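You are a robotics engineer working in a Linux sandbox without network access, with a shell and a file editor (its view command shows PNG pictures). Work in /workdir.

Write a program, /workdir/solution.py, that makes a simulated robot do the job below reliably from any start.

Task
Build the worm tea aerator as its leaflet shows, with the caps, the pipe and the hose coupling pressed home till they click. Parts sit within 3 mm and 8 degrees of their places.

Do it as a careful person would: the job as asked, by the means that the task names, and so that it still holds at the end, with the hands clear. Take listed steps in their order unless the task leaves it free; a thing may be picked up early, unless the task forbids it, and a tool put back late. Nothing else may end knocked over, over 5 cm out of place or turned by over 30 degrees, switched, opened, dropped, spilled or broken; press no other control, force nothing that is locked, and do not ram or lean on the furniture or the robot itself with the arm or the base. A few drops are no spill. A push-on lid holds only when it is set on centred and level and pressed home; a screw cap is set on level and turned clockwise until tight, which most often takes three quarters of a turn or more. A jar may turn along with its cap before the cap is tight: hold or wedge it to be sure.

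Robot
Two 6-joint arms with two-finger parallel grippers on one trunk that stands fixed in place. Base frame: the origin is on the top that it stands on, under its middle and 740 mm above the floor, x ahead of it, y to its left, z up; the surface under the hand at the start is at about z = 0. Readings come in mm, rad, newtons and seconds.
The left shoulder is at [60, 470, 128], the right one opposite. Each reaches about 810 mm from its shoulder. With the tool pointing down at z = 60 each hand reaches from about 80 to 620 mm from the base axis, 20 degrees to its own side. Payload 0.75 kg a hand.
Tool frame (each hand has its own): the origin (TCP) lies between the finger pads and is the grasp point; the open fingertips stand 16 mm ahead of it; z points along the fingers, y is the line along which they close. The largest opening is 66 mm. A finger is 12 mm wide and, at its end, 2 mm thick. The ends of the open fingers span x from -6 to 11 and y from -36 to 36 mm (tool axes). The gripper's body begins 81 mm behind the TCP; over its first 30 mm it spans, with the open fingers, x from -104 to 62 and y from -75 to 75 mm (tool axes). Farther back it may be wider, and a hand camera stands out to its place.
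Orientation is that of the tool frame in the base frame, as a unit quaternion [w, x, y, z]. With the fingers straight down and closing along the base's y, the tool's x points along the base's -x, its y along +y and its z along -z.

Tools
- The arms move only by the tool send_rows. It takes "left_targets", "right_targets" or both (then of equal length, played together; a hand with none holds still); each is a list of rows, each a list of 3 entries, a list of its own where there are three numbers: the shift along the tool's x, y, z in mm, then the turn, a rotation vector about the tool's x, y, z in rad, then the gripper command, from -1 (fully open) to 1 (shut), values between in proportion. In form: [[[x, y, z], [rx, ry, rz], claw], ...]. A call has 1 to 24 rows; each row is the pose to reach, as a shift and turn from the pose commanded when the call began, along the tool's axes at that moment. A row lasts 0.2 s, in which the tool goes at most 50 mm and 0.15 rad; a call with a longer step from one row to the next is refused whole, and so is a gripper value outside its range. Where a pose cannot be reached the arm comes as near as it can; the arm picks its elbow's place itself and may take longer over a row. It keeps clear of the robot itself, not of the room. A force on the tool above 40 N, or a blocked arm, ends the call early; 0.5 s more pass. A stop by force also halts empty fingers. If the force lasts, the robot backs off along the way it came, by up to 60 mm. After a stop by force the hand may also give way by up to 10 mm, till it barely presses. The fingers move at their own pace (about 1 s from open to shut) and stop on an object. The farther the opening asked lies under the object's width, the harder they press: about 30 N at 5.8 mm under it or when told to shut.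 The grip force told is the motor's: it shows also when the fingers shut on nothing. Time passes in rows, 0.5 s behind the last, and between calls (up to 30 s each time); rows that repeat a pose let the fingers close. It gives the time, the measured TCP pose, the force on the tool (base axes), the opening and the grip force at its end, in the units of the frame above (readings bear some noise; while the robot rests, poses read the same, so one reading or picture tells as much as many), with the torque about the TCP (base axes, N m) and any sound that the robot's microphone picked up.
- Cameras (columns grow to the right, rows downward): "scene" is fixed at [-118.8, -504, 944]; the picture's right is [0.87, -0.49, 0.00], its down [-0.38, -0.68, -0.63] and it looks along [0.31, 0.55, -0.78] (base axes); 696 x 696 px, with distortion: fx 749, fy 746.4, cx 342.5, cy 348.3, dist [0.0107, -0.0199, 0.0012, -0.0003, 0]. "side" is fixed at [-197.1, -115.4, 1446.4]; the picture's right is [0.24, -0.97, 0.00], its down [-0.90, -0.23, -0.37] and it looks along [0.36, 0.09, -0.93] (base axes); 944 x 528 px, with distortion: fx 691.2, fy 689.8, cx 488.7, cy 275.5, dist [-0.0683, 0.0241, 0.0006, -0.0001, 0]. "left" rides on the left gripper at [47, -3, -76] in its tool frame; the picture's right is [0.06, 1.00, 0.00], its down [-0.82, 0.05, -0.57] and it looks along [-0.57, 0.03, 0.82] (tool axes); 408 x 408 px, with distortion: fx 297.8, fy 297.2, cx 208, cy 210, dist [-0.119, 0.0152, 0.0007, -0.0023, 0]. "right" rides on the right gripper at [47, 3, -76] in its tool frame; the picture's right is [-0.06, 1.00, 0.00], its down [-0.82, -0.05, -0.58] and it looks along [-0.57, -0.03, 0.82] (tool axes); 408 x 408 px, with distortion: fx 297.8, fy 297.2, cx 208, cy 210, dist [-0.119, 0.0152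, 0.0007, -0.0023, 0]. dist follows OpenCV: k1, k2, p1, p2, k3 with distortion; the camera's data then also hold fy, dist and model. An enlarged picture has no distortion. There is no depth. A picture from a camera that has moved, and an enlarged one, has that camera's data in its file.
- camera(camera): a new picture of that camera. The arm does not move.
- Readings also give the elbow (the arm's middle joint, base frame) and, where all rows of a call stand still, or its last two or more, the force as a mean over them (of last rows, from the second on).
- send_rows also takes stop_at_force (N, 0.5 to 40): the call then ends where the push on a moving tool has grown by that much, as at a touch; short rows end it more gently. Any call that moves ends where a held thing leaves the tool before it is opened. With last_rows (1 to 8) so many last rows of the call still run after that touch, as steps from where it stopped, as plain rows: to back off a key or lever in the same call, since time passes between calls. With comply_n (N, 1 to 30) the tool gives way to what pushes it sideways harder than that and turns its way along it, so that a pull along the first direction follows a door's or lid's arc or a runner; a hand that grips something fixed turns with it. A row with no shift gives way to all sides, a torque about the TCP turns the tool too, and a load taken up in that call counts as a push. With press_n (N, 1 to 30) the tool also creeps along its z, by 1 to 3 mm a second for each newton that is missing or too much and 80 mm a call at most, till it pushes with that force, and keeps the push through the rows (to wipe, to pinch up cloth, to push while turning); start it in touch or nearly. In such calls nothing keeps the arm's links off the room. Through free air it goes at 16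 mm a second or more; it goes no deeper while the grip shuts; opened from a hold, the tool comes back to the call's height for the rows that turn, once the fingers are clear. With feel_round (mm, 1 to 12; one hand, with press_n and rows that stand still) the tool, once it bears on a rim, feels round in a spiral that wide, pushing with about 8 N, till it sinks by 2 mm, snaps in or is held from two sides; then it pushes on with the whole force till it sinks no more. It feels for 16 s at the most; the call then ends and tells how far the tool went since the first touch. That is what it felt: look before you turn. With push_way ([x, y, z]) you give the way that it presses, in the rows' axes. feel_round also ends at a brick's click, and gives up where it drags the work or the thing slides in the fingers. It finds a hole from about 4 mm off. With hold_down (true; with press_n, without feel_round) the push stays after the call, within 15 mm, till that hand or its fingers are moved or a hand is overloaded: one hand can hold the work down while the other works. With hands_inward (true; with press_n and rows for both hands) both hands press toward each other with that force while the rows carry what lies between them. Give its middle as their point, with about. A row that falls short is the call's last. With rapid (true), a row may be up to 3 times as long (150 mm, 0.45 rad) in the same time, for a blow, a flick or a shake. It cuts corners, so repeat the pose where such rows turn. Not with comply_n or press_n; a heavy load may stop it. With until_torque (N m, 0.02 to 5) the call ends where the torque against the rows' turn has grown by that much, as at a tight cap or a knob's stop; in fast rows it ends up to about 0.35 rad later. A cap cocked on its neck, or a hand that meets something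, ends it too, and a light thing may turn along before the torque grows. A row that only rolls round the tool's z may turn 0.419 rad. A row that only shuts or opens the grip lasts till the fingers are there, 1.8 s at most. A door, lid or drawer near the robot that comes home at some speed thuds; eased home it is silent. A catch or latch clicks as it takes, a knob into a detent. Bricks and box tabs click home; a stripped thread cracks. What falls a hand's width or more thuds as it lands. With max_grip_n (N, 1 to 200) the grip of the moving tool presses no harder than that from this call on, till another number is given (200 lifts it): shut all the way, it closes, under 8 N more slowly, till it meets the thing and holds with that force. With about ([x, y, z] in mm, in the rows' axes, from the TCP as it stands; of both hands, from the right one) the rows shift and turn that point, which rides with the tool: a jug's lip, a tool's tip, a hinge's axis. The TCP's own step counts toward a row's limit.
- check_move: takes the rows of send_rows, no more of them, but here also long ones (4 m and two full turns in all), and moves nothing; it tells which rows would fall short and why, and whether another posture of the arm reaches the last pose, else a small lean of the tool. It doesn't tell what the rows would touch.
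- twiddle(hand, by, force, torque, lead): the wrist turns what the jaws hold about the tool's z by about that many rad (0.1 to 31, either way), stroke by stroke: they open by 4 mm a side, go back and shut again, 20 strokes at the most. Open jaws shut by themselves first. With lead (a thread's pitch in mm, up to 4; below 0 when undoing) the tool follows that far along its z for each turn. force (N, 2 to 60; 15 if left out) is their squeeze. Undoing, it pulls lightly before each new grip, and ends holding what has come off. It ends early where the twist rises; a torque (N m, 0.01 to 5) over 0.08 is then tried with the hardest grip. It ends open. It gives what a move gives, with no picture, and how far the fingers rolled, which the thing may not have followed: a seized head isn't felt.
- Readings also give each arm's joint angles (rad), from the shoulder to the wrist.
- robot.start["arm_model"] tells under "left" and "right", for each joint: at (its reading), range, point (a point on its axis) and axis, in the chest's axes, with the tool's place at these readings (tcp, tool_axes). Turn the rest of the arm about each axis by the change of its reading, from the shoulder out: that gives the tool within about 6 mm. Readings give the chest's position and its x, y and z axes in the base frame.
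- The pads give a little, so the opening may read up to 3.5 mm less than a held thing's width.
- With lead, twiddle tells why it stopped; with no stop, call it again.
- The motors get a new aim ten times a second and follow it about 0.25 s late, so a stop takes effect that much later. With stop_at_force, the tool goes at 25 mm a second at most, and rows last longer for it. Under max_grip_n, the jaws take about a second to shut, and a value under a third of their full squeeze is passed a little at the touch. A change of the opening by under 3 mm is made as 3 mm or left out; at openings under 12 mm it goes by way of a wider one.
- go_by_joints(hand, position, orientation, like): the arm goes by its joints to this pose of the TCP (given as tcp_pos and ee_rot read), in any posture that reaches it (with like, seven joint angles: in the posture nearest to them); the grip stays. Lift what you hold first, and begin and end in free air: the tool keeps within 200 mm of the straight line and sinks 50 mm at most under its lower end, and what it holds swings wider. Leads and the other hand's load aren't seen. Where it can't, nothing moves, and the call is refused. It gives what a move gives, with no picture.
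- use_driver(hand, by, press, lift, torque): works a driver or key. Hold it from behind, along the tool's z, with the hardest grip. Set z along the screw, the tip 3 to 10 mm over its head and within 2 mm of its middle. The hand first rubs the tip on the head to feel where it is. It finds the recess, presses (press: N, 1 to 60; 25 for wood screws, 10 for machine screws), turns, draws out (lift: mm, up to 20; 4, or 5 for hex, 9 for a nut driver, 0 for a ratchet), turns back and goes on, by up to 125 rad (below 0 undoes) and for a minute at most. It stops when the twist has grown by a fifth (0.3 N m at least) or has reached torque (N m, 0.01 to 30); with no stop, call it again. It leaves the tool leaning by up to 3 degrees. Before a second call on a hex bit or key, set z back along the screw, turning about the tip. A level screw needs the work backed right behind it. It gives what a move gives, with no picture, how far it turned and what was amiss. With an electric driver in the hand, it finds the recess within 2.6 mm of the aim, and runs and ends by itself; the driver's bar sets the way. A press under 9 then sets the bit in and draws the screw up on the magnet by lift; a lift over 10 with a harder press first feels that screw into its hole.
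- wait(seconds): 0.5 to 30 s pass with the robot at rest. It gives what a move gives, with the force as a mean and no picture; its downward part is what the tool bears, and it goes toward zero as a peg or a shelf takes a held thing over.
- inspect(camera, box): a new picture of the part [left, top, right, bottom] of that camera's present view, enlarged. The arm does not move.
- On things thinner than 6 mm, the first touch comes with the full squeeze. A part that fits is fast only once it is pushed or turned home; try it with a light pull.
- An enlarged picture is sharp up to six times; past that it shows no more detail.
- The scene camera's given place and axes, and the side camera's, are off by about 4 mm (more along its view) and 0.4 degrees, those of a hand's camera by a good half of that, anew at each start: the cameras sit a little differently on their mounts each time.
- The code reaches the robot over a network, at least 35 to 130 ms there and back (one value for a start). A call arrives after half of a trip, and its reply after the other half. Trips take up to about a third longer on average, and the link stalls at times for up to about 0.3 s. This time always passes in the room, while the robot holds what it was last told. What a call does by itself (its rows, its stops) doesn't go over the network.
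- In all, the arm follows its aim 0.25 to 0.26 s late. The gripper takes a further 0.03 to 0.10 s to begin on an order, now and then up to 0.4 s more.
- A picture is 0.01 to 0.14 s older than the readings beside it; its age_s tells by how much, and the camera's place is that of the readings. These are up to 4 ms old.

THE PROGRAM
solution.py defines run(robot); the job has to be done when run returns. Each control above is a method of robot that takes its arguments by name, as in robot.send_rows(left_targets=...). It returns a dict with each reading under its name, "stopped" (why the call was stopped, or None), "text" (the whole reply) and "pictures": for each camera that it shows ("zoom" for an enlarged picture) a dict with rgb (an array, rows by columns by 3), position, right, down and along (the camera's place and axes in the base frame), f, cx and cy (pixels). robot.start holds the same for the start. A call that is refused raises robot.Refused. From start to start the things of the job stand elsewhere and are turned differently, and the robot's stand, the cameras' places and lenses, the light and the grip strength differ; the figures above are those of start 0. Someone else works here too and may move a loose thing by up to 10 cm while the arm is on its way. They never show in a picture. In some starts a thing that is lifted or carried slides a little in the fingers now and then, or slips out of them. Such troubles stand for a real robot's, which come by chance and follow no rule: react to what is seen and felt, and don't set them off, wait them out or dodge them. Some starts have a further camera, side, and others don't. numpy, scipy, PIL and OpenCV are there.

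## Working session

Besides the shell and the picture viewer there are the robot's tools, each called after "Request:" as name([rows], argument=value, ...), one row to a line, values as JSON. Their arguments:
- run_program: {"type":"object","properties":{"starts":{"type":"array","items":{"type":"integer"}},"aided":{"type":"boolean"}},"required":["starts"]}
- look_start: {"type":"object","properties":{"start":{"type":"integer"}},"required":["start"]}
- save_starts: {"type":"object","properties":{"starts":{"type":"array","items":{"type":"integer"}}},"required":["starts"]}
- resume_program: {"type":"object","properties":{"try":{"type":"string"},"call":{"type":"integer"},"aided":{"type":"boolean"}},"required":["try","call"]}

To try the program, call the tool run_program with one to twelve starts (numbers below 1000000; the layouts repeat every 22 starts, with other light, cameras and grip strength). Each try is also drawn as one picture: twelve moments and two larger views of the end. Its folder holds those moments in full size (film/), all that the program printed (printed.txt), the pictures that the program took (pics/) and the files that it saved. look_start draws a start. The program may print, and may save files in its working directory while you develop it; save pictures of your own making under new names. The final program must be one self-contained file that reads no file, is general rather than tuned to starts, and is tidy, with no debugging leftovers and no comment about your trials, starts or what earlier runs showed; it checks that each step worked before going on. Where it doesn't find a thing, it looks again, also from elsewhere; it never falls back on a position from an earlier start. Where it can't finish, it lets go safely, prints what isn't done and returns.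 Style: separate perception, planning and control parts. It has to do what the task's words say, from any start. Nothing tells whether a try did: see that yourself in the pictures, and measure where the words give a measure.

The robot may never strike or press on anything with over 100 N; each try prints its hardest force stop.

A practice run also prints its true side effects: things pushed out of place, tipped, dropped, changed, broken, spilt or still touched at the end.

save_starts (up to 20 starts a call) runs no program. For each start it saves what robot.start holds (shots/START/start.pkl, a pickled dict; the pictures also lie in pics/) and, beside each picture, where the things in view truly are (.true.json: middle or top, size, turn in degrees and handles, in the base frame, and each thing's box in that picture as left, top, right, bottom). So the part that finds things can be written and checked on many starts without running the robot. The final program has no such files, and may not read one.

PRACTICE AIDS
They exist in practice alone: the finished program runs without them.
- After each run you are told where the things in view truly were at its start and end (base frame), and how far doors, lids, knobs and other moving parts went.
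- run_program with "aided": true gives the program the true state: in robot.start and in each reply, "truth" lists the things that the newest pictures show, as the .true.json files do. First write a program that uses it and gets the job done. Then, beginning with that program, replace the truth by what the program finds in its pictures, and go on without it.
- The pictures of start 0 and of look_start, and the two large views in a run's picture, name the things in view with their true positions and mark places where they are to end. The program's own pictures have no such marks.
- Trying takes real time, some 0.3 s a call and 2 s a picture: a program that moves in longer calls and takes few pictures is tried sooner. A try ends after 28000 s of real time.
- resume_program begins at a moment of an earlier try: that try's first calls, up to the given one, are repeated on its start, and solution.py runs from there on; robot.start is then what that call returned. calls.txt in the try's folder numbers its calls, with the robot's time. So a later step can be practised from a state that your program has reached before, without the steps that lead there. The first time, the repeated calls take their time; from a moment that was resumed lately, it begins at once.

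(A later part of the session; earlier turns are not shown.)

```bash
cd /workdir && cat src/l_grasp.py
```

```text
from k_scene import *  # DEV

# ======================================================================================
# Planning: how to hold a part, take it and put it on
# ======================================================================================

PAD_MIDDLE = 2.0
FINGERTIPS = np.array([[6.5, 0, 15.7], [-2.0, 0, 15.7]])
THUMB = FINGERTIPS.mean(0)
LEANS = np.array([0, 10, 20, 30, 38, 45, 52, 59, -12, -24, -36]) * DEG
TURNING_LEANS = np.array([0, 20, 38, 45, 52, 70, 90, 110, 136, 141, -24, -38, -45, -70, -90, -110, -128, -134]) * DEG
HEADINGS = np.arange(-180, 180, 15) * DEG
STAND_OFF, LIFT, HOVER, RELEASE = 42.0, 38.0, 22.0, 9.0
# Ways to vary a grip: its extra cost, how deep and how high it takes the part, and the room that the open fingers leave.
GRIP_VARIANTS = ((0, 3, 0, 13), (0.1, 9, 0, 13), (0.5, 9, 1.5, 13), (0.9, 9, 0, 8), (1.3, 9, 3, 13), (1.5, 9, 1.5, 8))


def grip(kind, lean, depth, rise=0.0):
    """Tool pose in the part's frame: leaning against its axis, with the axis `depth` ahead of the TCP."""
    axes, pad = tool_axes(0, lean), np.array([PAD_MIDDLE, 0, depth])
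    tips = ((FINGERTIPS - pad) @ axes.T)[:, 2]
    height = np.clip(kind.grip_best, kind.grip_low + 1.5 - min(tips.min(), 0), kind.half - 1.5 - max(tips.max(), 0))
    return pose(axes, UP * (height + rise * np.sign(math.cos(lean))) - axes @ pad)


def lean_of(hold):
    return math.atan2(hold[0, 2], -hold[2, 2])


def lift_of(kind, frame):
    """The first move after the grip: the pipe is drawn out of its holder, all else goes straight up."""
    standing = kind is PIPE and abs(frame[2, 2]) > 0.9
    return frame[:3, 2] * np.sign(frame[2, 2]) * (LIFT + 20) if standing else UP * LIFT


def padded_hand(gap):
    """The hand's balls, with some room to spare around its body."""
    balls = hand_balls(gap)
    balls[:, 3] += np.clip(-balls[:, 2] / 25, 0, 3)
    return balls


def strain(arm, q):
    """How awkward a posture is: twisted, near a joint's end, near full stretch or near a singular place."""
    limits, wrist = arm.kinematics.limits, arm.kinematics.chain(q)[1][3] - arm.kinematics.shoulder
    spare = np.minimum(q - limits[:, 0], limits[:, 1] - q).min()
    return (0.35 * q[3] ** 2 + 0.08 * q[5] ** 2 + 2 * ramp(spare, 0.25, 0.06) + 1.5 * ramp(q[4], 0.6, 0.25)
            + 1.5 * ramp(norm(wrist), 570, 598) + 2 * ramp(norm(wrist[:2]), 130, 50))


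def cheapest(options, rest):
    """The best of (cost, option) once `rest` has added its share; it returns (extra cost, result) or None."""
    best = None
    for cost, option in sorted(options, key=lambda item: item[0]):
        if best and cost >= best.cost:
            break
        found = rest(option)
        if found and (not best or cost + found[0] < best.cost):
            best = found[1]
            best.cost = cost + found[0]
    return best


class Plan:
    """A tool pose to reach, with what goes with it."""

    def __init__(self, arm, tool, **details):
        self.arm, self.tool, self.cost = arm, tool, 0.0
        self.__dict__.update(details)


class Planner:
    """Chooses grasps and ways of putting down that the arm can reach without touching anything else."""

    def __init__(self, scene, arms):
        self.scene, self.arms = scene, arms

    def things(self, arm, without=None):
        """Obstacles for an arm: those of the scene and the other arm."""
        found = self.scene.things(without)
        for other in self.arms:
            if other is not arm:
                balls = np.c_[link_balls(other.kinematics, other.q), LINK_RADII]
                found += [Block(pose(None, ball[:3]), (ball[3], ball[3])) for ball in balls]
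                found.append(Block(other.tool @ pose(None, (-20, 0, -92)), (88, 78, 108)))
        return found

    def way(self, arm, tool, held=None):
        """Postures that lead to a tool pose, with a part in the hand or none."""
        goal = None if tool is None else arm.kinematics.posture(tool, margin=0.03, spare=3.0, bent=0.15)
        found = None if goal is None else route(arm, goal, self.load(arm, held), self.scene.floors() + self.things(arm))
        if found is None:
            raise Trouble('no clear way')
        return found

    def viewpoint(self, arm, point, distance=185.0, spare=25.0, held=None, avoid=()):
        """A clear tool pose with a slanting view of the point, from another side than the poses to `avoid`."""
        blocks, options = self.things(arm), []
        balls = self.load(arm, held)
        for extra, swerve, lean in itertools.product((0, 45, 100), np.arange(-180, 180, 30) * DEG, (-10, 5, 20, 35)):
            tool = viewing_pose(arm, point, distance + extra, bearing(arm, point) + swerve, lean * DEG, 0.4 if held else 0.18)
            q = arm.kinematics.posture(tool)
            if q is not None:
                again = sum(3 * ramp(norm(difference(tool, other)[3:]), 1.0, 0.3) for other in avoid)
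                options.append((strain(arm, q) + extra / 70 + ((lean - 8) / 25) ** 2 + again, (tool, q)))

        def rest_of(option):
            tool, q = option
            if room_along(arm, [q], balls, blocks + self.scene.floors())[0] < 16:
                return None
            eye = carry(tool, arm.mount[:3, 3])
            sight = point + unit(eye - point) * np.arange(spare + 12, norm(eye - point), 8)[:, None]
            return 2 * ramp(clearance(sight[None], np.zeros(len(sight)), blocks)[0], 12, 0), Plan(arm, tool)
        plan = cheapest(options, rest_of)
        return plan and plan.tool

    @staticmethod
    def load(arm, held):
        """The balls that ride on the tool."""
        if not held:
            return hand_balls(arm.gap)
        return np.r_[hand_balls(arm.gap), np.c_[carry(held.frame, held.kind.balls[:, :3]), held.kind.balls[:, 3]]]

    @staticmethod
    def postures(arm, tools):
        """Postures for tool poses, as far as each is in reach and near the one before."""
        found = []
        for tool in tools:
            q = arm.kinematics.posture(tool)
            if q is None or found and np.abs(q - found[-1]).max() > 0.8:
                break
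            found.append(q)
        return found

    def taking(self, arm, part, use, leans=LEANS, near=None):
        """The best grasp of a part. `use(grip)` plans what is done with it next; `near` is a posture to stay close to."""
        kind, rest = part.kind, self.scene.resting(part)
        floors, things = self.scene.floors(), self.things(arm, part)
        own = Part(kind, rest).blocks()
        toward = -UP if abs(rest[2, 2]) < 0.999 else level(bearing(arm, part.middle))
        options, uses = [], {}
        for side in (1, -1) if kind.either_way else (1,):
            for lean, heading in itertools.product(leans, HEADINGS):
                frame = framed(rest[:3, 3], side * rest[:3, 2], toward) @ pose(turn(UP * heading))
                tool = frame @ grip(kind, lean, 6.0)
                q = arm.kinematics.posture(tool) if tool[2, 2] < -0.5 and abs(tool[2, 1]) < 0.5 else None
                if q is not None:
                    cost = strain(arm, q) + 4 * tool[2, 1] ** 2 + (0 if near is None else min(sweep(arm, q, near) / 200, 0.7))
                    options.append((cost, (frame, lean)))

        def rest_of(option):
            frame, lean = option
            for extra, depth, rise, spare in GRIP_VARIANTS:
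                if depth < 6 and kind.grip_high - kind.grip_low < 30:
                    continue
                hold = grip(kind, lean, depth, rise)
                if (lean, depth) not in uses:
                    uses[lean, depth] = use(hold)
                if not uses[lean, depth]:
                    continue
                tool, opening = frame @ hold, min(kind.width + spare, WIDE_OPEN)
                back = unit(0.25 * UP - tool[:3, 2])
                way = self.postures(arm, [shifted(tool, back * d) for d in np.linspace(0, STAND_OFF, 5)])
                lifted = self.postures(arm, [tool, shifted(tool, lift_of(kind, frame))])
                if len(way) < 5 or len(lifted) < 2:
                    return None
                hand = padded_hand(opening)
                if room_along(arm, way[:1], hand, floors)[0] < 0.7 or room_along(arm, way, hand, own).min() < 0.5:
                    continue
                room = room_along(arm, way + lifted[1:], hand, things).min()
                if room > 1.5:
                    plan = Plan(arm, tool, part=part, grip=hold, rest=rest, opening=opening, back=back, lean=lean)
                    return extra + 1.5 * ramp(room, 8, 1.5) + uses[lean, depth].cost, plan
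            return None
        return cheapest(options, rest_of)

    def putting(self, arm, kind, hold, target, travel=0.0, presses=False, without=None, near=None, rating=None):
        """The best way to bring a part, held with the tool at `hold` in its frame, down onto a target pose.

        The part may be turned about the vertical, at the cost of `rating(pose)`. It slides `travel` mm from the first
        touch; where the hand cannot follow so far, it is let go `drop` mm early."""
        floors, things = self.scene.floors(), self.things(arm, without)
        above = max(travel + HOVER, (kind.depth(-target[:3, 2]) - (target[:3, :3] @ hold[:3, 3])[2]) + 28)
        heights = np.linspace(above, 0, int(above / 7) + 2)
        most = 0.0 if presses else max(travel - 22, 0.0)
        hand = padded_hand(min(kind.width + RELEASE, WIDE_OPEN))
        options = []
        for heading in HEADINGS + bearing(arm, target[:3, 3]):
            frame = pose(turn(UP * heading) @ target[:3, :3], target[:3, 3])
            tool = frame @ hold
            q = arm.kinematics.posture(shifted(tool, UP * above)) if tool[2, 2] < -0.48 else None
            if q is not None:
                give = np.abs(arm.yielding(q, carry(inverse(hold), kind.mouth), -UP * (30 if presses else 10)))
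                cost = strain(arm, q) + 12 * (give[3] + give[5]) + (0 if near is None else min(sweep(arm, q, near) / 100, 1.5))
                options.append((cost + (rating(frame) if rating else 0), tool))

        def rest_of(tool):
            way = self.postures(arm, [shifted(tool, UP * h) for h in heights])
            room = room_along(arm, way, hand, things)
            free = (room > 1.0) & (room_along(arm, way, hand, floors) > 0.7)
            count = int(np.argmin(np.r_[free, False]))
            if not count or heights[count - 1] > most:
                return None
            while count > 1 and room[count - 1] < 3 and heights[count - 2] <= most and heights[count - 1] > 0:
                count -= 1
            drop = heights[count - 1]
            return drop / 25 + ramp(room[:count].min(), 4, 1), Plan(arm, tool, drop=drop, above=above)
        return cheapest([option for option in options if option[0] < math.inf], rest_of)

    def seating(self, arm, seat, hold, without=None, near=None):
        """The best way onto a seat; grips that hide the part's mouth or tip it out of the picture cost more."""
        plan = self.putting(arm, seat.kind, hold, pose(None, carry(self.scene.base, seat.frame[:3, 3])),
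                            seat.travel, seat.clicks, without, near)
        if plan:
            plan.cost += 0.7 * ((lean_of(hold) - seat.kind.lean) / (30 * DEG)) ** 2
        return plan

    def free_spots(self, arm, kind, near, without=None):
        """Bare places of the bench with room around them and within easy reach, the handiest first."""
        points = Grid(20.0, (80, 480), (-540, 541)).points(0).reshape(-1, 3)
        blocks = self.things(arm, without) + self.scene.floors()[1:]
        room = clearance(points[:, None] + UP * 6, np.zeros(1), blocks, enough=kind.size + 70) - kind.size
        reach = norm((points - arm.kinematics.shoulder)[:, :2], axis=1)
        cost = 3 * ramp(room, 65, 12) ** 2 + ((reach - 370) / 150) ** 2 + norm((points - near)[:, :2], axis=1) / 400
        cost[(room < 12) | ~self.scene.on_bench(points)] = math.inf
        found = []
        while cost.min() < math.inf and len(found) < 3:
            found.append(points[np.argmin(cost)])
            cost[norm(points - found[-1], axis=1) < 70] = math.inf
        return found

    def shelving(self, arm, kind, hold, spots, without=None, near=None):
        """The best way to set a held part down: upright if the grip allows it, else lying so that it is easy to take."""
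        def handiness(frame):
            q = arm.kinematics.posture(framed(frame[:3, 3], frame[:3, 2], -UP) @ grip(kind, 55 * DEG, 6.0))
            return math.inf if q is None else 1.5 + strain(arm, q)
        lean = lean_of(hold)
        for spot in spots:
            if abs(lean) < 62 * DEG and kind is not PIPE:
                plan = self.putting(arm, kind, hold, pose(None, spot + UP * kind.half), without=without, near=near)
                if plan:
                    return plan
            if 28 * DEG < abs(lean) < 152 * DEG:
                lying = framed(spot + UP * kind.radius, EX, -UP * np.sign(lean))
                plan = self.putting(arm, kind, hold, lying, without=without, near=near, rating=handiness)
                if plan:
                    return plan
        return None

    def best_taking(self, parts, use, leans, near, arms):
        """The best grasp of any of the parts; those on the deck go first, and those that have given trouble last."""
        plans = [self.taking(arm, part, use(arm, part), leans, near) for part in parts for arm in arms or self.arms
                 if norm((part.middle - arm.kinematics.shoulder)[:2]) < 760]
        return min(filter(None, plans), default=None,
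                   key=lambda plan: plan.cost + plan.part.failures - 5 * (self.scene.ground(plan.part.middle) == DECK))

    def direct(self, parts, seat, near=None, arms=None):
        """The best grasp from which one of the parts can go straight onto the seat."""
        def use(arm, part):
            return lambda hold: self.seating(arm, seat, hold, part)
        return self.best_taking(parts, use, LEANS, near, arms)

    def staging(self, parts, near=None, arms=None):
        """The best grasp with which one of the parts can be set down elsewhere, more handily."""
        def use(arm, part):
            spots = self.free_spots(arm, part.kind, part.middle, part)
            return lambda hold: self.shelving(arm, part.kind, hold, spots, part)
        return self.best_taking(parts, use, TURNING_LEANS, near, arms)

    def thumbing(self, arm, point):
        """A tool pose with the fingertips bearing on the point from above."""
        options = []
        for lean, heading in itertools.product((0, 12, 24), HEADINGS):
            axes = tool_axes(heading, lean * DEG)
            tool = pose(axes, point - axes @ THUMB)
            q = arm.kinematics.posture(shifted(tool, UP * HOVER))
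            if q is not None and arm.kinematics.posture(tool) is not None:
                options.append((strain(arm, q) + lean / 40, (tool, q)))
        things = self.things(arm)
        return cheapest(options, lambda option: room_along(arm, [option[1]], hand_balls(0), things)[0] > 8
                        and (0, Plan(arm, option[0])))
```

```bash
cd /workdir && cat src/m_hand.py
```

```text
from l_grasp import *  # DEV

# ======================================================================================
# Control: taking parts and putting them on, guided by the hand's camera
# ======================================================================================

CLICK = 'snap'
MOST_PUSH = 33.0
PROBES = (0, 0, 1.5, -1.5, 3, -3)         # mm along the line of sight, where the camera judges least well


class Held:
    """A part in the fingers; `frame` is its pose in the tool frame."""

    def __init__(self, kind, frame):
        self.kind = kind
        self.place(frame)

    def place(self, frame):
        axis = unit(frame[:3, 2])
        self.frame = framed(frame[:3, 3], axis, np.cross(EY, axis))

    @property
    def mouth(self):
        return carry(self.frame, self.kind.mouth)

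    def refit(self, view):
        """Measure how the part sits in the fingers, and hide it in the picture. Returns whether it shows."""
        axes, expected = view.tool[:3, :3], view.tool @ self.frame

        def tried(guess, slack):
            belief = (guess, firmness([slack, 0.5, slack], [0.02, 0.04 * slack, 0.02], axes))
            return Fit([view], self.kind.shape, guess, (5 * slack, 3.5 * slack, 6, 4, 2.5, 2), belief)
        fit = tried(expected, 2.0)
        if self.kind is BASKET:
            nearer = unit(np.cross(axes[:, 1], expected[:3, 2]))
            nearer *= np.sign(nearer @ (view.eye - expected[:3, 3]))
            fits = [tried(shifted(expected, nearer * a + expected[:3, 2] * b), 1.4) for a in (-3, 0, 3) for b in (-4, 0, 4)]
            fit = max(fits, key=lambda fit: fit.score + 0.01 * nearer @ fit.frame[:3, 3])
        if fit.score < (0.45 if self.kind is BASKET else 0.55):
            for pitch, shift in itertools.product((-0.5, -0.25, 0, 0.25, 0.5), (0, -6)):
                other = tried(nudged(expected, np.r_[UP * shift, axes[:, 1] * pitch]), 4.0)
                fit = other if other.score > fit.score + 0.08 else fit
        mark(view, 'held ' + self.kind.name, fit.frame, fit.score, fit.count)  # DEV
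        note('   held', fit.score, fit.count, difference(inverse(view.tool) @ fit.frame, self.frame) * [1, 1, 1, 57, 57, 57])  # DEV
        if fit.score > 0.3:
            self.place(inverse(view.tool) @ fit.frame)
        view.covered = np.maximum(view.covered, footprint(view, self.kind.shape, view.tool @ self.frame))
        return fit.score > 0.3


class Hands:
    """The skills of both arms; one works at a time."""

    def __init__(self, arms, scene, planner):
        self.arms, self.scene, self.planner = arms, scene, planner
        self.arm, self.held = arms[0], None

    def use(self, arm):
        """Let this arm work, with the other one out of its way."""
        if arm is not self.arm:
            self.park()
            self.arm = arm

    def park(self):
        if norm(self.arm.tool[:3, 3] - parked(self.arm)[:3, 3]) > 30:
            self.travel(parked(self.arm))

    def travel(self, tool):
        way = self.planner.way(self.arm, tool, self.held)
        self.arm.lag_trim *= 0.5
        self.arm.follow(way, pause=1)

    def look_at(self, point, distance=185.0, spare=25.0, avoid=()):
        self.travel(self.planner.viewpoint(self.arm, point, distance, spare, self.held, avoid))
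        view = self.arm.look()
        if self.held:
            self.held.refit(view)
        return view

    def examine(self, part):
        """A close look at a part and what is around it, from a second side if the first leaves doubt."""
        scene, sides = self.scene, []
        for _ in range(2):
            view = self.look_at(part.middle, 150 + 1.5 * part.kind.size, part.kind.size, sides)
            sides.append(view.tool)
            for board in scene.boards:
                if board.covers(part.middle, 40):
                    board.refit(view)
            if part in scene.observe(view) or part in scene.loose and scene.follow(view, part):
                return
            if part not in scene.loose:
                break
        scene.forget(part)
        raise Missing(f'the {part.kind.name} is not where it was', part.middle)

    def take(self, plan, replan):
        """Grasp a part and lift it; `replan(posture)` plans the grasp anew for the part's latest pose."""
        arm, part = self.arm, plan.part
        for attempt in range(3):
            if attempt:
                plan = replan(arm.q)
                if not plan:
                    raise Trouble(f'no grasp for the {part.kind.name}')
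            arm.claw = claw_for(plan.opening)
            self.travel(shifted(plan.tool, plan.back * STAND_OFF))
            if not self.scene.follow(arm.look(), part):
                raise Trouble(f'the {part.kind.name} has moved')
            shift = part.middle - plan.rest[:3, 3]
            tilt = angle_between(self.scene.resting(part)[:3, 2], plan.rest[:3, 2])
            note('   near look', shift, tilt / DEG)  # DEV
            if norm(shift) < 4 and tilt < 7 * DEG:
                break
        tool, pad = shifted(plan.tool, shift), np.array([PAD_MIDDLE, 0, 9.0])
        arm.settle(shifted(tool, plan.back * 14), pad, 1.5)
        arm.line(tool, pace=5.0, free=False)
        for _ in range(2):
            miss = carry(arm.tool, pad) - carry(tool, pad)
            note('   grasp miss', miss)  # DEV
            if norm(miss) > 1.5:
                arm.line(shifted(tool, -np.clip(miss, -1.5, 1.5) * 0.4), pace=5.0, free=False)
        in_hand = inverse(arm.tool) @ tool @ inverse(plan.grip)
        arm.set_gap(part.kind.width - part.kind.squeeze)
        note('   gap', arm.gap, 'squeeze', arm.squeeze)  # DEV
        if not arm.holds(part.kind.width):
            arm.set_gap(plan.opening)
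            arm.line(shifted(tool, plan.back * STAND_OFF), free=False)
            raise Trouble(f'the fingers did not close on the {part.kind.name}')
        in_hand[1, 3] = 0.0
        self.held = Held(part.kind, in_hand)
        self.scene.forget(part)
        arm.line(shifted(tool, lift_of(part.kind, plan.rest)), pace=9.0, free=False)

    def sight_held(self):
        """A picture in which the held part is measured."""
        view = self.arm.look()
        if not self.arm.holds(self.held.kind.width):
            raise Slip(f'the {self.held.kind.name} has left the fingers')
        if not self.held.refit(view):
            raise Trouble(f'the {self.held.kind.name} does not show clearly in the fingers')
        return view

    def let_go(self):
        width, self.held = self.held.kind.width, None
        self.arm.set_gap(width + RELEASE)

    def set_down(self):
        """Put the held part on a bare place of the bench."""
        arm, held, kind = self.arm, self.held, self.held.kind
        spots = self.planner.free_spots(arm, kind, arm.tool[:3, 3])
        plan = None
        for _ in range(2):
            plan = self.planner.shelving(arm, kind, inverse(held.frame), spots, near=arm.q if plan else None) or plan
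            if not plan:
                raise Trouble(f'no place to set the {kind.name} down')
            self.travel(shifted(plan.tool, UP * plan.above))
            frame = plan.tool @ held.frame
            held.refit(arm.look())
            if angle_between((plan.tool @ held.frame)[:3, 2], frame[:3, 2]) < 4 * DEG:
                break
        frame = plan.tool @ held.frame
        tool = shifted(plan.tool, UP * (kind.depth(frame[:3, 2]) - frame[2, 3]))
        arm.settle(shifted(tool, UP * 9), held.frame[:3, 3], 1.5)
        arm.line(shifted(tool, -UP * 0.7), pace=3.5, free=False)
        part = Part(kind, arm.tool @ held.frame)
        note('   set down', part.middle, part.axis, 'force', arm.force)  # DEV
        self.scene.loose.append(part)
        self.let_go()
        arm.line(shifted(tool, UP * plan.above), free=False)

    def tool_for(self, frame):
        """The tool pose, nearest to the present one, that has the held part at this pose."""
        axes = self.arm.tool[:3, :3]
        axes = swing(axes @ self.held.frame[:3, 2], frame[:3, 2]) @ axes
        return pose(axes, frame[:3, 3] - axes @ self.held.frame[:3, 3])

    def thread(self, seat):
        """Bring the held part over its seat and start it on; returns the tool pose for home and the plan."""
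        arm, held = self.arm, self.held
        plan = self.planner.seating(arm, seat, inverse(held.frame))
        if not plan:
            raise Trouble(f'no way to put the {seat.kind.name} on')
        note('   seating lean', lean_of(inverse(held.frame)) / DEG, 'drop', plan.drop, 'q', arm.kinematics.posture(plan.tool), 'cost', plan.cost)  # DEV
        self.travel(shifted(plan.tool, UP * (seat.travel + HOVER)))

        def offset():
            """Of the part's mouth from where it first meets its post or socket."""
            return carry(arm.tool, held.mouth) - carry(entry, seat.kind.mouth)
        for attempt, probe in enumerate(PROBES):
            for look in range(4):
                base = self.scene.refit_base(self.sight_held(), doubt=2.0 if look or attempt else 6.0)
                entry = shifted(base @ seat.frame, UP * seat.travel)
                note('   over seat', offset())  # DEV
                if norm(offset()[:2]) < 2.5 + abs(probe) and offset()[2] < 15:
                    break
                arm.settle(shifted(self.tool_for(entry), UP * 8), held.mouth, 1.5, pace=7.0)
            aim = shifted(self.tool_for(entry), probe * unit((entry[:3, 3] - arm.lens().eye) * [1, 1, 0]))
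            arm.settle(shifted(aim, UP * 3), held.mouth, 0.75, pace=4.0)
            note('   settled', offset())  # DEV
            arm.line(shifted(aim, -UP * 8), pace=3.0, free=False)
            note('   sunk', offset(), 'force', arm.force, 'sight', unit(carry(arm.tool, held.mouth) - arm.lens().eye))  # DEV
            if seat.clicks and -4.5 < offset()[2] < -1.5:
                arm.push(arm.straight(shifted(aim, -UP * 7))[-1], held.mouth, [-UP * force for force in (4, 8, 11, 11)])
                note('   pushed', offset(), 'force', arm.force)  # DEV
            elif offset()[2] < -4.5 and not seat.clicks:
                self.sight_held()
                note('   seen', offset())  # DEV
            if offset()[2] < -4.5:
                return self.tool_for(shifted(entry, offset() * [0.5, 0.5, 0] - UP * seat.travel)), plan
            arm.line(shifted(aim, UP * 12), pace=6.0, free=False)
        raise Trouble(f'the {seat.kind.name} does not go on')

    def press(self, tool, point):
        """Push down on a point of the tool with a growing force until there is a click. Returns whether there was."""
        arm = self.arm
        q = arm.kinematics.posture(tool, margin=0.0, spare=0.5, bent=0.05)
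        last = 0
        for most in (8, 14, 20, 25, 30, 34, 38, 42):
            if CLICK in arm.heard or norm(arm.force) > MOST_PUSH:
                break
            arm.push(q, point, [-UP * force for force in np.linspace(last, most, 4)[1:]])
            note('   press', most, carry(arm.tool, point) - carry(tool, point), difference(arm.tool, tool)[3:] / DEG, 'force', arm.force)  # DEV
            last = most
        arm.push(q, point, [-UP * force for force in np.linspace(last, 0, 4)])
        return CLICK in arm.heard

    def slide_home(self, seat, home, plan):
        """Slide or press the threaded part onto its seat, let go and draw back."""
        arm = self.arm
        if seat.clicks:
            arm.line(home, pace=3.5, free=False)
            self.press(home, self.held.mouth)
        else:
            arm.line(shifted(home, UP * (plan.drop + 8)), pace=10.0, free=False)
            arm.line(shifted(home, UP * (plan.drop + 0.7)), pace=4.0, free=False)
        note('   down', plan.drop, carry(arm.tool, self.held.mouth) - carry(home, self.held.mouth), 'force', arm.force)  # DEV
        self.let_go()
        arm.line(shifted(home, UP * plan.above), free=False)

    def press_from_above(self, seat, height):
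        """Press a part that stands `height` above its seat home with the fingertips."""
        arm, (gap, bearing_height) = self.arm, seat.thumb

        def top():
            return carry(self.scene.base @ seat.frame, UP * (bearing_height - seat.kind.half + height))
        plan = self.planner.thumbing(arm, top())
        if not plan:
            raise Trouble(f'no way to press on the {seat.kind.name}')
        arm.set_gap(max(gap, 20))
        self.travel(shifted(plan.tool, UP * (HOVER + 2 * seat.kind.half - bearing_height)))
        base = self.scene.refit_base(arm.look())
        tool = pose(plan.tool[:3, :3], top() + UP * base[2, 3] - plan.tool[:3, :3] @ THUMB)
        arm.set_gap(gap)
        arm.settle(shifted(tool, UP * (5 + 2 * seat.kind.half - bearing_height)), THUMB, 0.9, pace=6.0)
        arm.line(tool, pace=3.0, free=False)
        self.press(tool, THUMB)
        arm.line(shifted(tool, UP * (HOVER + 2 * seat.kind.half - bearing_height)), free=False)
        arm.set_gap(40)

    def height_over(self, seat):
        """Look at a seat, from up to two sides: how far its part stands above it, or None if it is not on."""
        scene, sides = self.scene, []
        rest = base_shape([other for other in scene.built if other is not seat])
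        for _ in range(2):
            middle = carry(scene.base, seat.frame[:3, 3])
            view = self.look_at(middle + UP * 10, 195.0 + seat.kind.half, 35.0 + seat.kind.half, sides)
            sides.append(view.tool)
            base = scene.refit_base(view, without=seat)
            home = base @ seat.frame
            guesses = [shifted(home, UP * height) for height in np.arange(0, min(seat.travel, 25), 6)]
            fits = [Fit([view], seat.kind.shape, guess, (8, 6, 4, 2.5, 2), (guess, firmness([0.7, 0.7, 4], 0.03)),
                        [(rest, base)]) for guess in guesses]
            fit = max(fits, key=lambda fit: fit.score - 0.004 * abs(fit.frame[2, 3] - home[2, 3]))
            mark(view, seat.kind.name, fit.frame, fit.score, fit.count)  # DEV
            note('   check', fit.score, fit.outline_score, fit.count, difference(fit.frame, home) * [1, 1, 1, 57, 57, 57])  # DEV
            if fit.score > 0.45 and fit.count > 20:
                return fit.frame[2, 3] - home[2, 3]
        return None
```

```bash
cd /workdir && cat src/n_job.py src/devtrace.py build.py
```

```text
from m_hand import *  # DEV

# ======================================================================================
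# The job
# ======================================================================================

SURVEY = ((450, -70), (450, -45), (330, -72), (330, -35), (330, 0), (170, -65), (170, 0))      # reach, degrees inward
BASE_VIEWS = ((300, 0, 0, 0.2), (270, 0.7, 5, 0.15), (270, -0.7, 5, 0.15), (230, 0, 25, 0.15), (240, 0, -5, 0.1),
              (330, 0, 20, 0.15))                                                   # distance, swerve, lean, off axis
SEARCH_SPOTS = [np.array([x, y, 10.0]) for x in (110, 270, 420) for y in (-520, -350, -175, 0, 175, 350, 520)]
TRIES = 14


class Job:
    def __init__(self, robot):
        self.arms = [Arm(robot, side) for side in ('left', 'right')]
        self.scene = Scene()
        self.planner = Planner(self.scene, self.arms)
        self.hands = Hands(self.arms, self.scene, self.planner)
        self.search_poses = []

    # ---- getting to know the bench

    @staticmethod
    def glide(arm, tool):
        """Go to a pose high above everything, before the bench is known. Returns whether it is in reach."""
        q = arm.kinematics.posture(tool)
        if q is not None:
            arm.follow([q], pace=45, free=False)
        return q is not None

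    def sight_base(self, arm):
        """Find the base and look at it from several sides. Returns the sightings and the first picture."""
        self.glide(arm, polar(arm, 430, -60, 265, -5))
        first = arm.look()
        measure_mount(arm, [first])
        shape = self.scene.base_shape
        fit = search_base(first, shape)
        if fit is None:
            raise Trouble('the base is not in sight')
        sightings, middle = [Sighting(first, fit, whole=True)], fit.frame[:3, 3] + UP * 50
        corners = carry(fit.frame, [1.2 * post + UP * z for post in POSTS for z in (20, POST_TOP)])
        if self.scene.base is None:
            self.scene.base = levelled(fit.frame)
        guess = min((fit.frame @ pose(turn(UP * k * math.pi / 2)) for k in range(4)),
                    key=lambda frame: norm(difference(frame, self.scene.base)[3:]))
        sightings = [Sighting(first, fit_base(first, shape, guess, reach=3) or fit, whole=True)]
        for distance, swerve, lean, off_axis in BASE_VIEWS:
            tool = viewing_pose(arm, middle, distance, bearing(arm, middle) + swerve, lean * DEG, off_axis)
            lowest = 230 if abs(tool[1, 3] - middle[1]) > 170 else 190
            if self.glide(arm, shifted(tool, UP * max(lowest - tool[2, 3], 0))):
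                view = arm.look(corners)
                found = fit_base(view, shape, guess, reach=60)
                if found:
                    sightings.append(Sighting(view, found, whole=True))
        self.glide(arm, polar(arm, 430, -60, 265, -5))
        return sightings, first

    def survey(self):
        scene, sightings, views = self.scene, [], []
        for arm in self.arms:
            arm.pin()
            if arm.tool[2, 3] < 270:
                arm.follow([arm.kinematics.raised(arm.q, 280 - arm.tool[2, 3])], pace=45, free=False)
        for arm in self.arms:
            self.glide(arm, parked(arm))
        for arm in self.arms:
            found, first = self.sight_base(arm)
            sightings += found
            views.append(first)
            for reach, degrees in SURVEY:
                if self.glide(arm, polar(arm, reach, degrees, 260, -15 if reach < 400 else -8)):
                    views.append(arm.look())
            self.glide(arm, parked(arm))
        scene.base = levelled(calibrate(self.arms, [(scene.base, [30, 30, 0.1, 0.001, 0.001, 0.3], sightings)])[0])
        scene.furnish([view.arm.place_view(view) for view in views])
        for kinds in (SEARCH_ORDER[:1], SEARCH_ORDER[1:]):
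            for view in views:
                scene.observe(view, kinds)
        scene.calibrate(self.arms, sightings)
        scene.furnish([view.arm.place_view(view) for view in views])
        scene.find_pipe(views)
        note('survey', ' '.join('%s(%d,%d,%d;%d)' % (p.kind.name, *p.middle.round(), round(angle_between(p.axis, UP) / DEG)) for p in scene.loose))  # DEV

    def scan(self, point):
        """A wide look at a place, from another side than before; the scene is brought up to date with it."""
        hands = self.hands
        if not hands.held and abs(point[1]) > 90:
            hands.use(self.arms[int(point[1] < 0)])
        if not hands.held:
            hands.arm.claw = claw_for(WIDE_OPEN)
        earlier = [tool for place, tool in self.search_poses if norm(place - point) < 60][-3:]
        view = hands.look_at(point, 300.0, 60.0, earlier)
        self.search_poses.append((point, view.tool))
        return view

    def search(self, kind, near):
        """Look around a place, then over the whole bench, until a part of this kind shows up."""
        known = len(self.scene.parts(kind))
        spots = sorted(SEARCH_SPOTS, key=lambda spot: norm(spot - near))
        for point in [near * [1, 1, 0] + UP * 10] * 2 + spots:
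            try:
                view = self.scan(point)
            except Bump:
                raise
            except Trouble:
                continue
            self.scene.observe(view)
            self.scene.find_pipe([view] if kind is PIPE else [])
            note('   searched', point, [tuple(p.middle.round().astype(int).tolist()) for p in self.scene.parts(kind)])  # DEV
            if len(self.scene.parts(kind)) > known:
                return

    def search_base(self):
        middle = self.scene.base[:3, 3] + UP * 60
        for shift in ((0, 0), (0, 0), (0, 80), (0, -80), (-80, 0), (80, 0)):
            if self.scene.find_base(self.scan(middle + np.r_[shift, 0])):
                return

    # ---- building

    def grasp(self, plan, replan):
        """Have a close look at a part, and take it by the best grasp."""
        part = plan.part
        note('take', part.kind.name, part.middle, part.axis, plan.arm.side, 'lean', plan.lean / DEG, 'cost', plan.cost)  # DEV
        part.failures += 1
        self.hands.use(plan.arm)
        self.hands.examine(part)
        plan = replan(plan.arm.q)
        if not plan:
            raise Trouble(f'the {part.kind.name} cannot be taken that way')
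        self.hands.take(plan, replan)

    def fetch(self, seat):
        """Take a part for the seat. One that lies badly, or one that is in its way, is first set down elsewhere."""
        scene, planner, kind = self.scene, self.planner, seat.kind
        for _ in range(4):
            parts = [part for part in scene.parts(kind) if part.failures < 5]
            if not parts:
                for part in scene.parts(kind):
                    scene.forget(part)
                self.search(kind, scene.base[:3, 3])
                parts = scene.parts(kind)
            if not parts:
                raise Trouble(f'no {kind.name} is to be seen')
            plan = planner.direct(parts, seat)
            if plan:
                return self.grasp(plan, lambda near: planner.direct([plan.part], seat, near, [plan.arm]))
            neighbours = [other for other in scene.loose if other.kind not in (kind, PIPE)
                          and any(norm(other.middle - part.middle) < 60 + other.kind.size for part in parts)]
            plan = planner.staging(parts) or planner.staging(neighbours)
            if not plan:
                parts[0].failures += 2
                self.hands.use(self.arms[int(parts[0].middle[1] < 0)])
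                self.hands.examine(parts[0])
                continue
            note('staging')  # DEV
            self.grasp(plan, lambda near: planner.staging([plan.part], near, [plan.arm]))
            self.hands.set_down()
        raise Trouble(f'no {kind.name} can be taken')

    def recover(self, trouble):
        """Get the hand clear after a trouble, and look at what may have changed."""
        hands, arm = self.hands, self.hands.arm
        place, held = arm.tool[:3, 3], hands.held
        dropped = held and (isinstance(trouble, Slip) or not arm.holds(held.kind.width))
        if dropped or held and self.threaded:
            hands.let_go()
        if dropped or isinstance(trouble, Bump):
            arm.rise(self.threaded.travel + HOVER if self.threaded else LIFT)
        self.threaded = None
        if isinstance(trouble, (Lost, Bump)):
            self.search_base()
        if isinstance(trouble, Missing):
            self.scene.observe(self.scan(trouble.place))
        elif dropped:
            self.scene.observe(self.scan(place * [1, 1, 0] + UP * 10))
        elif hands.held and not isinstance(trouble, Lost):
            hands.set_down()

    def fill(self, seat):
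        """Fill a seat, trying again after troubles. Returns whether its part is home."""
        scene, hands = self.scene, self.hands
        trouble, self.threaded = None, None
        for arm in self.arms:
            arm.heard = ''
        for _ in range(TRIES):
            try:
                if trouble:
                    last, trouble = trouble, None
                    self.recover(last)
                if seat not in scene.built:
                    if not hands.held:
                        self.fetch(seat)
                    home, plan = hands.thread(seat)
                    self.threaded = seat
                    scene.set_built(seat)
                    hands.slide_home(seat, home, plan)
                    self.threaded = None
                height = hands.height_over(seat)
                clicked = any(CLICK in arm.heard for arm in self.arms)
                note('done', seat.kind.name, clicked, height)  # DEV
                if clicked or height is not None and not seat.clicks:
                    return clicked or height < 3
                if height is None:
                    scene.set_built(seat, False)
                    raise Missing(f'the {seat.kind.name} is not on', carry(scene.base, seat.frame[:3, 3]))
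                hands.press_from_above(seat, height)
            except Trouble as caught:
                note('TROUBLE', type(caught).__name__, caught)  # DEV
                trouble = caught
        return False

    def build(self):
        """Fill the seats in the leaflet's order; returns those left to do."""
        left = [seat for seats in STEPS for seat in seats]
        far = self.arms[0].kinematics.shoulder
        for seats in STEPS:
            if STEPS.index(seats) not in DEV.get('steps', range(8)): continue  # DEV
            for seat in sorted(seats, key=lambda seat: -norm(carry(self.scene.base, seat.frame[:3, 3]) - far)):
                if not self.fill(seat):
                    return left
                left.remove(seat)
        return left


def run(robot):
    job = Job(robot)
    try:
        job.survey()
        left = job.build()
        job.hands.park()
        print('left', [seat.kind.name for seat in left])
    finally:
        dump(arms={a.side: (a.errors, a.mount_error, a.told_mount) for a in job.arms})  # DEV
import pickle,time,numpy as np
np.set_printoptions(precision=2,suppress=True,linewidth=170)
LOG=dict(views=[],moves=[],calls=[],notes=[]); NOW=[0.0]; T0=time.time()
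import json,os
DEV=json.load(open('/workdir/tmp/dev.json')) if os.path.exists('/workdir/tmp/dev.json') else {}
KNOWN=('stops so far','left_','right_','time_s','chest','left joints','right joints')
def note(*a):
    s=' '.join(('%.2f'%x if isinstance(x,(float,np.floating)) else str(x)) for x in a)
    open('trace.txt','a').write('%6.1f c%d v%d %s\n'%(NOW[0],len(LOG['calls'])+len(LOG['views']),len(LOG['views'])-1,s))
def trace(arm,name,reply):
    NOW[0]=reply.get('time_s',0)
    LOG['calls'].append(dict(side=arm.side,t=NOW[0],read_q=arm.read_q,force=arm.force,gap=arm.gap,squeeze=arm.squeeze,torque=np.array(reply[arm.side+'_ft_torque']),truth=reply.get('truth')))
    extra=[l for l in reply['text'].split('\n') if not l.startswith(KNOWN)]
    if extra: note('   [%s %s] %s'%(arm.side,name,' | '.join(extra)))
def trace_move(arm,start,last,going,free):
    LOG['moves'].append(dict(side=arm.side,t=NOW[0],start=start,goal=last,q=arm.q,going=going,free=free,trim=arm.lag_trim.copy(),lags=arm.lags(last)))
def trace_view(view,reply):
    pic={k:v for k,v in list(reply['pictures'].values())[0].items() if k!='rgb'}
    view.index=len(LOG['views'])
    LOG['views'].append(dict(side=view.arm.side,pic=pic,bench=view.bench_colour,read_q=view.read_q,gap=view.gap,frame=view.frame,tool=view.tool,truth=reply.get('truth'),marks=[],t=NOW[0]))
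def mark(view,name,frame,*rest):
    if hasattr(view,'index') and LOG['views']: LOG['views'][view.index]['marks'].append((name,frame,*[[(x,y,p,pr) for (x,y,pr),p in zip(r.solids,r.paints)] if hasattr(r,'solids') else r for r in rest]))
def dump(**k):
    pickle.dump(dict(LOG,**k),open('log.pkl','wb'))
"""build.py [final]: concatenates src/?_*.py into solution.py"""
import sys,glob,re
final='final' in sys.argv
out=[]
for f in sorted(glob.glob('/workdir/src/?_*.py')):
    L=[l for l in open(f).read().split('\n') if not (l.endswith('# DEV') and (final or l.startswith('from ')))]
    out.append('\n'.join(L).strip('\n'))
s='\n\n\n'.join(out)+'\n'
if not final: s="import os\nfor _v in ('OMP_NUM_THREADS','OPENBLAS_NUM_THREADS'): os.environ[_v]='1'\n"+open('/workdir/src/devtrace.py').read()+'\n'+s
open('/workdir/solution.py','w').write(s); compile(s,'solution.py','exec'); print(len(s.split('\n')),'lines')
```

```bash
cd /workdir && cat src/g_calibrate.py src/i_furniture.py
```

```text
from f_arm import *  # DEV


def firmness(place, tilt, axes=np.eye(3)):
    """6 x 6 weight of a nudge from standard deviations in mm and rad along the given axes."""
    weight = np.zeros((6, 6))
    weight[:3, :3] = axes @ np.diag(np.broadcast_to(place, 3) ** -2.0) @ axes.T
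    weight[3:, 3:] = axes @ np.diag(np.broadcast_to(tilt, 3) ** -2.0) @ axes.T
    return weight


def measure_mount(arm, views):
    """Where the camera sits on the hand, from the outline of the open fingers."""
    for view in views:
        view.frame, view.covered = arm.told_mount, np.zeros_like(view.covered)
    fit = Fit(views, FingerEdges(WIDE_OPEN), np.eye(4), spans=(25, 18, 12, 8, 5, 3, 2, 2),
              belief=(np.eye(4), firmness(2.5, 0.003)))
    if fit.score > 0.6:
        arm.mount_error = inverse(fit.frame)
    for view in views:
        arm.place_view(view)
    return fit.score


def search_base(view, shape):
    """The base's pose anywhere before the robot: four posts on a square, bare or with parts on them."""
    colours = [view.paint(name) for name in set(shape.paints) & {'brass', 'blue', 'orange'}]
    colour = cv2.GaussianBlur(np.max(colours, axis=0) * (1 - view.covered), (0, 0), 1.5)
    step = 2.0
    x, y = np.meshgrid(np.arange(40, 620, step), np.arange(-340, 340, step), indexing='ij')
    evidence = np.zeros(x.shape, np.float32)
    for z in np.linspace(DECK + 16, POST_TOP - 6, 6):
        points = np.stack([x, y, np.full(x.shape, z)], -1)
        evidence += sample(colour, view.pixels(points)) * view.shows(points) / 6
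    evidence = np.clip(evidence - cv2.blur(evidence, (13, 13) if len(colours) == 1 else (25, 25)), 0, 0.45)
    evidence = cv2.GaussianBlur(cv2.dilate(evidence, np.ones((5, 5), np.uint8)), (0, 0), 1.5)
    best = (0, None)
    for heading in np.arange(0, 90, 3) * DEG:
        shifts = np.round(np.array(POSTS) @ turn(UP * heading).T / step).astype(int)
        total = sum(np.roll(evidence, (-dx, -dy), (0, 1)) for dx, dy, _ in shifts)
        cell = np.unravel_index(np.argmax(total), total.shape)
        if total[cell] > best[0]:
            best = (total[cell], pose(turn(UP * heading), (x[cell], y[cell], 0)))
    if best[1] is None:
        return None
    fits = [fit_base(view, shape, best[1] @ pose(turn(UP * k * math.pi / 2)), reach=6) for k in range(4)]
    return max(filter(None, fits), key=lambda fit: fit.score, default=None)


def fit_base(view, shape, guess, reach=40):
    fit = Fit([view], shape, slide(view, shape, guess, reach), spans=(10, 8, 6, 4, 2.5, 2, 2))
    return fit if fit.score > 0.5 and fit.count > 60 else None


class Sighting:
    """A fitted pose, tied to the joint readings at which it was seen; of a round part only the place counts."""

    def __init__(self, view, fit, whole=False):
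        self.arm, self.read_q = view.arm, view.read_q
        self.in_camera = inverse(fit.seen_from) @ fit.frame
        doubt = np.linalg.inv(fit.weight / 4 + 1e-4 * np.eye(6)) + np.diag([0.3 ** 2] * 3 + [0.0015 ** 2] * 3)
        self.weight = np.linalg.inv(doubt)
        if not whole:
            sight = fit.frame[:3, 3] - view.eye
            self.weight = np.zeros((6, 6))
            self.weight[:3, :3] = np.linalg.inv(doubt[:3, :3] + np.outer(sight, sight) * 0.015 ** 2)

    def frame(self, errors=None):
        return self.arm.camera_pose(self.read_q, errors) @ self.in_camera


JOINT_DOUBT = np.array([0.8, 0.5, 0.5, 1.8, 1.8, 1.8, 0.03, 0.03, 0.15]) * DEG


def calibrate(arms, marks):
    """Set the arms' errors to agree with all sightings of the marks: (pose, its doubt, sightings). Returns their poses."""
    spread = np.concatenate([JOINT_DOUBT] * len(arms) + [doubt for _, doubt, _ in marks])
    scaled, first = np.zeros(len(spread)), 9 * len(arms)
    for robust in (False, True, True, True, True):
        values, normal, pull = scaled * spread, np.eye(len(spread)), -scaled
        for index, (frame, _, sightings) in enumerate(marks):
            of_mark = slice(first + 6 * index, first + 6 * index + 6)
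            for sighting in sightings:
                of_arm = slice(9 * arms.index(sighting.arm), 9 * arms.index(sighting.arm) + 9)
                seen = sighting.frame(values[of_arm])
                miss = difference(seen, nudged(frame, values[of_mark]))
                slopes = np.zeros((6, len(spread)))
                slopes[:, of_mark] = np.eye(6)
                slopes[:, of_arm] = np.array([difference(seen, sighting.frame(values[of_arm] + 1e-5 * e))
                                              for e in np.eye(9)]).T / 1e-5
                slopes *= spread
                weight = sighting.weight / (1 + robust * (miss @ sighting.weight @ miss) / 9)
                normal, pull = normal + slopes.T @ weight @ slopes, pull + slopes.T @ weight @ miss
        scaled = scaled + np.linalg.solve(normal, pull)
    values = scaled * spread
    for index, arm in enumerate(arms):
        arm.errors = values[9 * index:9 * index + 9]
    return [nudged(frame, step) for (frame, _, _), step in zip(marks, values[first:].reshape(-1, 6))]
from h_route import *  # DEV

# ======================================================================================
# Perception: what stands on the bench besides the parts
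# ======================================================================================

BOARD_TOP = 9.0


class Slab:
    """A flat box with its origin in the middle of its underside; fits like a Shape."""
    paints = ['wood']

    def __init__(self, half_x, half_y):
        self.half = np.array([half_x, half_y, 0.0])

    def edges(self, eye, spacing):
        found = []
        for out in (EX, EY, -EX, -EY):
            along = np.cross(UP, out)
            length = abs(along @ self.half) - 3
            foot = out * self.half + along * np.linspace(-length, length, min(int(length / spacing), 50) + 2)[:, None]
            facing = (eye - out * self.half) @ out > 0.15 * eye[2]
            for z, outline in ((0, True), (BOARD_TOP, False)) if facing else ((BOARD_TOP, True),):
                found.append(np.c_[foot + UP * z, np.tile(np.r_[along, out, outline], (len(foot), 1))])
        found = np.concatenate(found)
        return found[:, :3], found[:, 3:6], found[:, 6:9], found[:, 9] > 0, np.zeros(len(found), int)


def pegs(*rows):
    return [(x, y, 'wood', [(0, BOARD_TOP), (r, BOARD_TOP), (r, BOARD_TOP + h), (0, BOARD_TOP + h)])
            for x, ys, r, h in rows for y in ys]


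BOARD = Slab(99.5, 119.5)
HOLDER, HOLDER_TOP = np.array([60.0, -75.0, 0.0]), 40.0
SMALL_PEGS = Shape(*pegs(*[(x, (-93, -31, 31, 93), 4.5, h) for x, h in ((-65, 6), (0, 6), (66, 14))]))
LARGE_PEGS = Shape(*pegs((-50, (-80, 0, 80), 6.5, 9), (50, (60,), 6.5, 9)),
                   (*HOLDER[:2], 'wood', np.array(ring(9.15, 13.6, HOLDER_TOP - BOARD_TOP)) + [0, BOARD_TOP]))
LEAFLET_SLOPE, LEAFLET_SLANT = 54 * DEG, 300.0


def columns(shape, frame):
    """An obstacle for each solid of an upright shape."""
    return [column(*carry(frame, (x, y, 0))[:2], *profile.max(0), foot=profile[:, 1].min()) for x, y, profile in shape.solids]


class Board:
    """One of the two wooden trays that the kit came on."""

    def __init__(self, frame, pegs):
        self.frame, self.pegs = frame, pegs

    def covers(self, point, border=0.0):
        return np.all(np.abs(carry(inverse(self.frame), point)[:2]) < BOARD.half[:2] + border)

    def slab(self):
        return Block(self.frame @ pose(None, UP * (BOARD_TOP - 20) / 2), (*BOARD.half[:2], (BOARD_TOP + 20) / 2))

    def refit(self, view):
        fit = Fit([view], BOARD, self.frame, spans=(7 * view.scale(self.frame[:3, 3]) ** 0.5, 5, 3, 2),
                  belief=(self.frame, firmness([3, 3, 0.3], [0.001, 0.001, 0.01])))
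        if fit.count > 25 and fit.score > 0.4:
            self.frame = levelled(fit.frame)


def levelled(frame):
    return pose(turn(UP * math.atan2(frame[1, 0], frame[0, 0])), frame[:3, 3] * [1, 1, 0])


class Grid:
    """A grid over the bench, as seen from above."""

    def __init__(self, step=2.0, x=(40, 680), y=(-680, 680)):
        self.step = step
        self.x, self.y = np.meshgrid(np.arange(*x, step), np.arange(*y, step), indexing='ij')

    def points(self, z):
        return np.stack([self.x, self.y, np.full(self.x.shape, float(z))], -1)

    def place(self, row, column):
        return np.array([self.x[0, 0] + row * self.step, self.y[0, 0] + column * self.step, 0.0])

    def mosaic(self, views, layer, z):
        """Mean of a picture layer over the views that show each cell, near and steep views counting most."""
        points, total, weight = self.points(z), 0.0, 1e-6
        for view in views:
            px = view.pixels(points)
            steep = ((view.eye[2] - z) / norm(points - view.eye, axis=-1)) ** 6
            share = view.shows(points) * (sample(view.covered, px) < 0.5) * steep
            total, weight = total + share * sample(layer(view), px), weight + share
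        return total / weight, weight > 0.03


def find_boards(views):
    """The boards, from board-sized patches of wood; their pegs tell which is which and how it is turned."""
    grid = Grid()
    wood = grid.mosaic(views, lambda view: view.paint('wood'), BOARD_TOP)[0] > 0.5
    wood = cv2.morphologyEx(wood.astype(np.uint8), cv2.MORPH_OPEN, np.ones((5, 5), np.uint8))
    boards = []
    for contour in cv2.findContours(wood, cv2.RETR_EXTERNAL, cv2.CHAIN_APPROX_SIMPLE)[0]:
        (column, row), sides, angle = cv2.minAreaRect(contour)
        middle = grid.place(row, column)
        if min(sides) * grid.step < 150 or max(sides) * grid.step > 290 or abs(middle[1]) > 540:
            continue
        near = sorted(views, key=lambda view: (not view.shows(middle), norm(view.eye - middle)))[:5]
        turned = [pose(turn(UP * (quarter - angle) * DEG), middle) for quarter in (0, 90)]
        frame = levelled(max((Fit(near, BOARD, guess, spans=(12, 8, 5, 2.5, 2),
                                  belief=(guess, firmness([10, 10, 1], [0.003, 0.003, 0.1]))) for guess in turned),
                             key=lambda fit: fit.score).frame)
        options = [Board(frame @ pose(turn(UP * half)), pegs) for half in (0, math.pi) for pegs in (SMALL_PEGS, LARGE_PEGS)]
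        boards.append(max(options, key=lambda board: peg_evidence(near, board)))
    return boards


def peg_evidence(views, board):
    """Mean strength of the colour steps along the pegs' edges, the taller pegs counting more."""
    matches = [m for m in (Edges(view, board.pegs, board.frame, 2.5, spacing=2.0) for view in views) if m.count]
    return sum(m.merit.sum() for m in matches) / (sum(m.count for m in matches) + 10)


def find_leaflets(views):
    """Frames at the middle of the leaflets' lower edges, where the bench's grey steps up to the paper's white."""
    grid = Grid(x=(300, 700))
    light, seen = grid.mosaic(views, lambda view: np.log(view.tone[..., 2] + 10), 3.0)
    plain = grid.mosaic(views, lambda view: view.paint('grey'), 3.0)[0] * seen
    light, plain = (cv2.blur(layer.astype(np.float32), (3, 4)) for layer in (light, plain))
    rise = np.roll(light, -3, 0) - np.roll(light, 4, 0)
    rise = np.clip(rise, -0.1, 0.2) * np.roll(plain, -3, 0) * np.roll(plain, 4, 0)
    rows, columns = np.indices(rise.shape)
    span, found = int(410 / grid.step), []
    for _ in range(2):
        best = (0.045, None)
        for slope in np.arange(-0.25, 0.25, 0.006):
            slanted = sample(rise, np.stack([columns, rows + slope * (columns - rise.shape[1] / 2)], -1))
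            total = cv2.blur(slanted, (span, 1), borderType=cv2.BORDER_CONSTANT)
            row, column = np.unravel_index(np.argmax(total), total.shape)
            if total[row, column] > best[0]:
                best = (total[row, column], (row + slope * (column - rise.shape[1] / 2), column, slope))
        if best[1]:
            row, column, slope = best[1]
            found.append(pose(turn(-UP * math.atan(slope)), grid.place(row, column)))
            rise[:, max(column - span // 2 - 10, 0):column + span // 2 + 10] = 0
    return found


def leaflet_block(frame):
    face = frame @ pose(turn(EY * (math.pi / 2 - LEAFLET_SLOPE))) @ pose(None, (30, 0, LEAFLET_SLANT / 2))
    return Block(face, (30, 245, LEAFLET_SLANT / 2), margin=4.0)


def find_pots(views):
    """Middles of the patches of earthenware that are too wide to be parts."""
    grid = Grid(step=3.0)
    clay = grid.mosaic(views, lambda view: np.maximum(view.paint('orange'), view.paint('red')), 40.0)[0] > 0.45
    width, found = cv2.distanceTransform(clay.astype(np.uint8), cv2.DIST_L2, 3) * grid.step, []
    while width.max() > 22:
        row, column = np.unravel_index(np.argmax(width), width.shape)
        found.append(grid.place(row, column))
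        cv2.circle(width, (int(column), int(row)), int(36 / grid.step), 0, -1)
    return found
```

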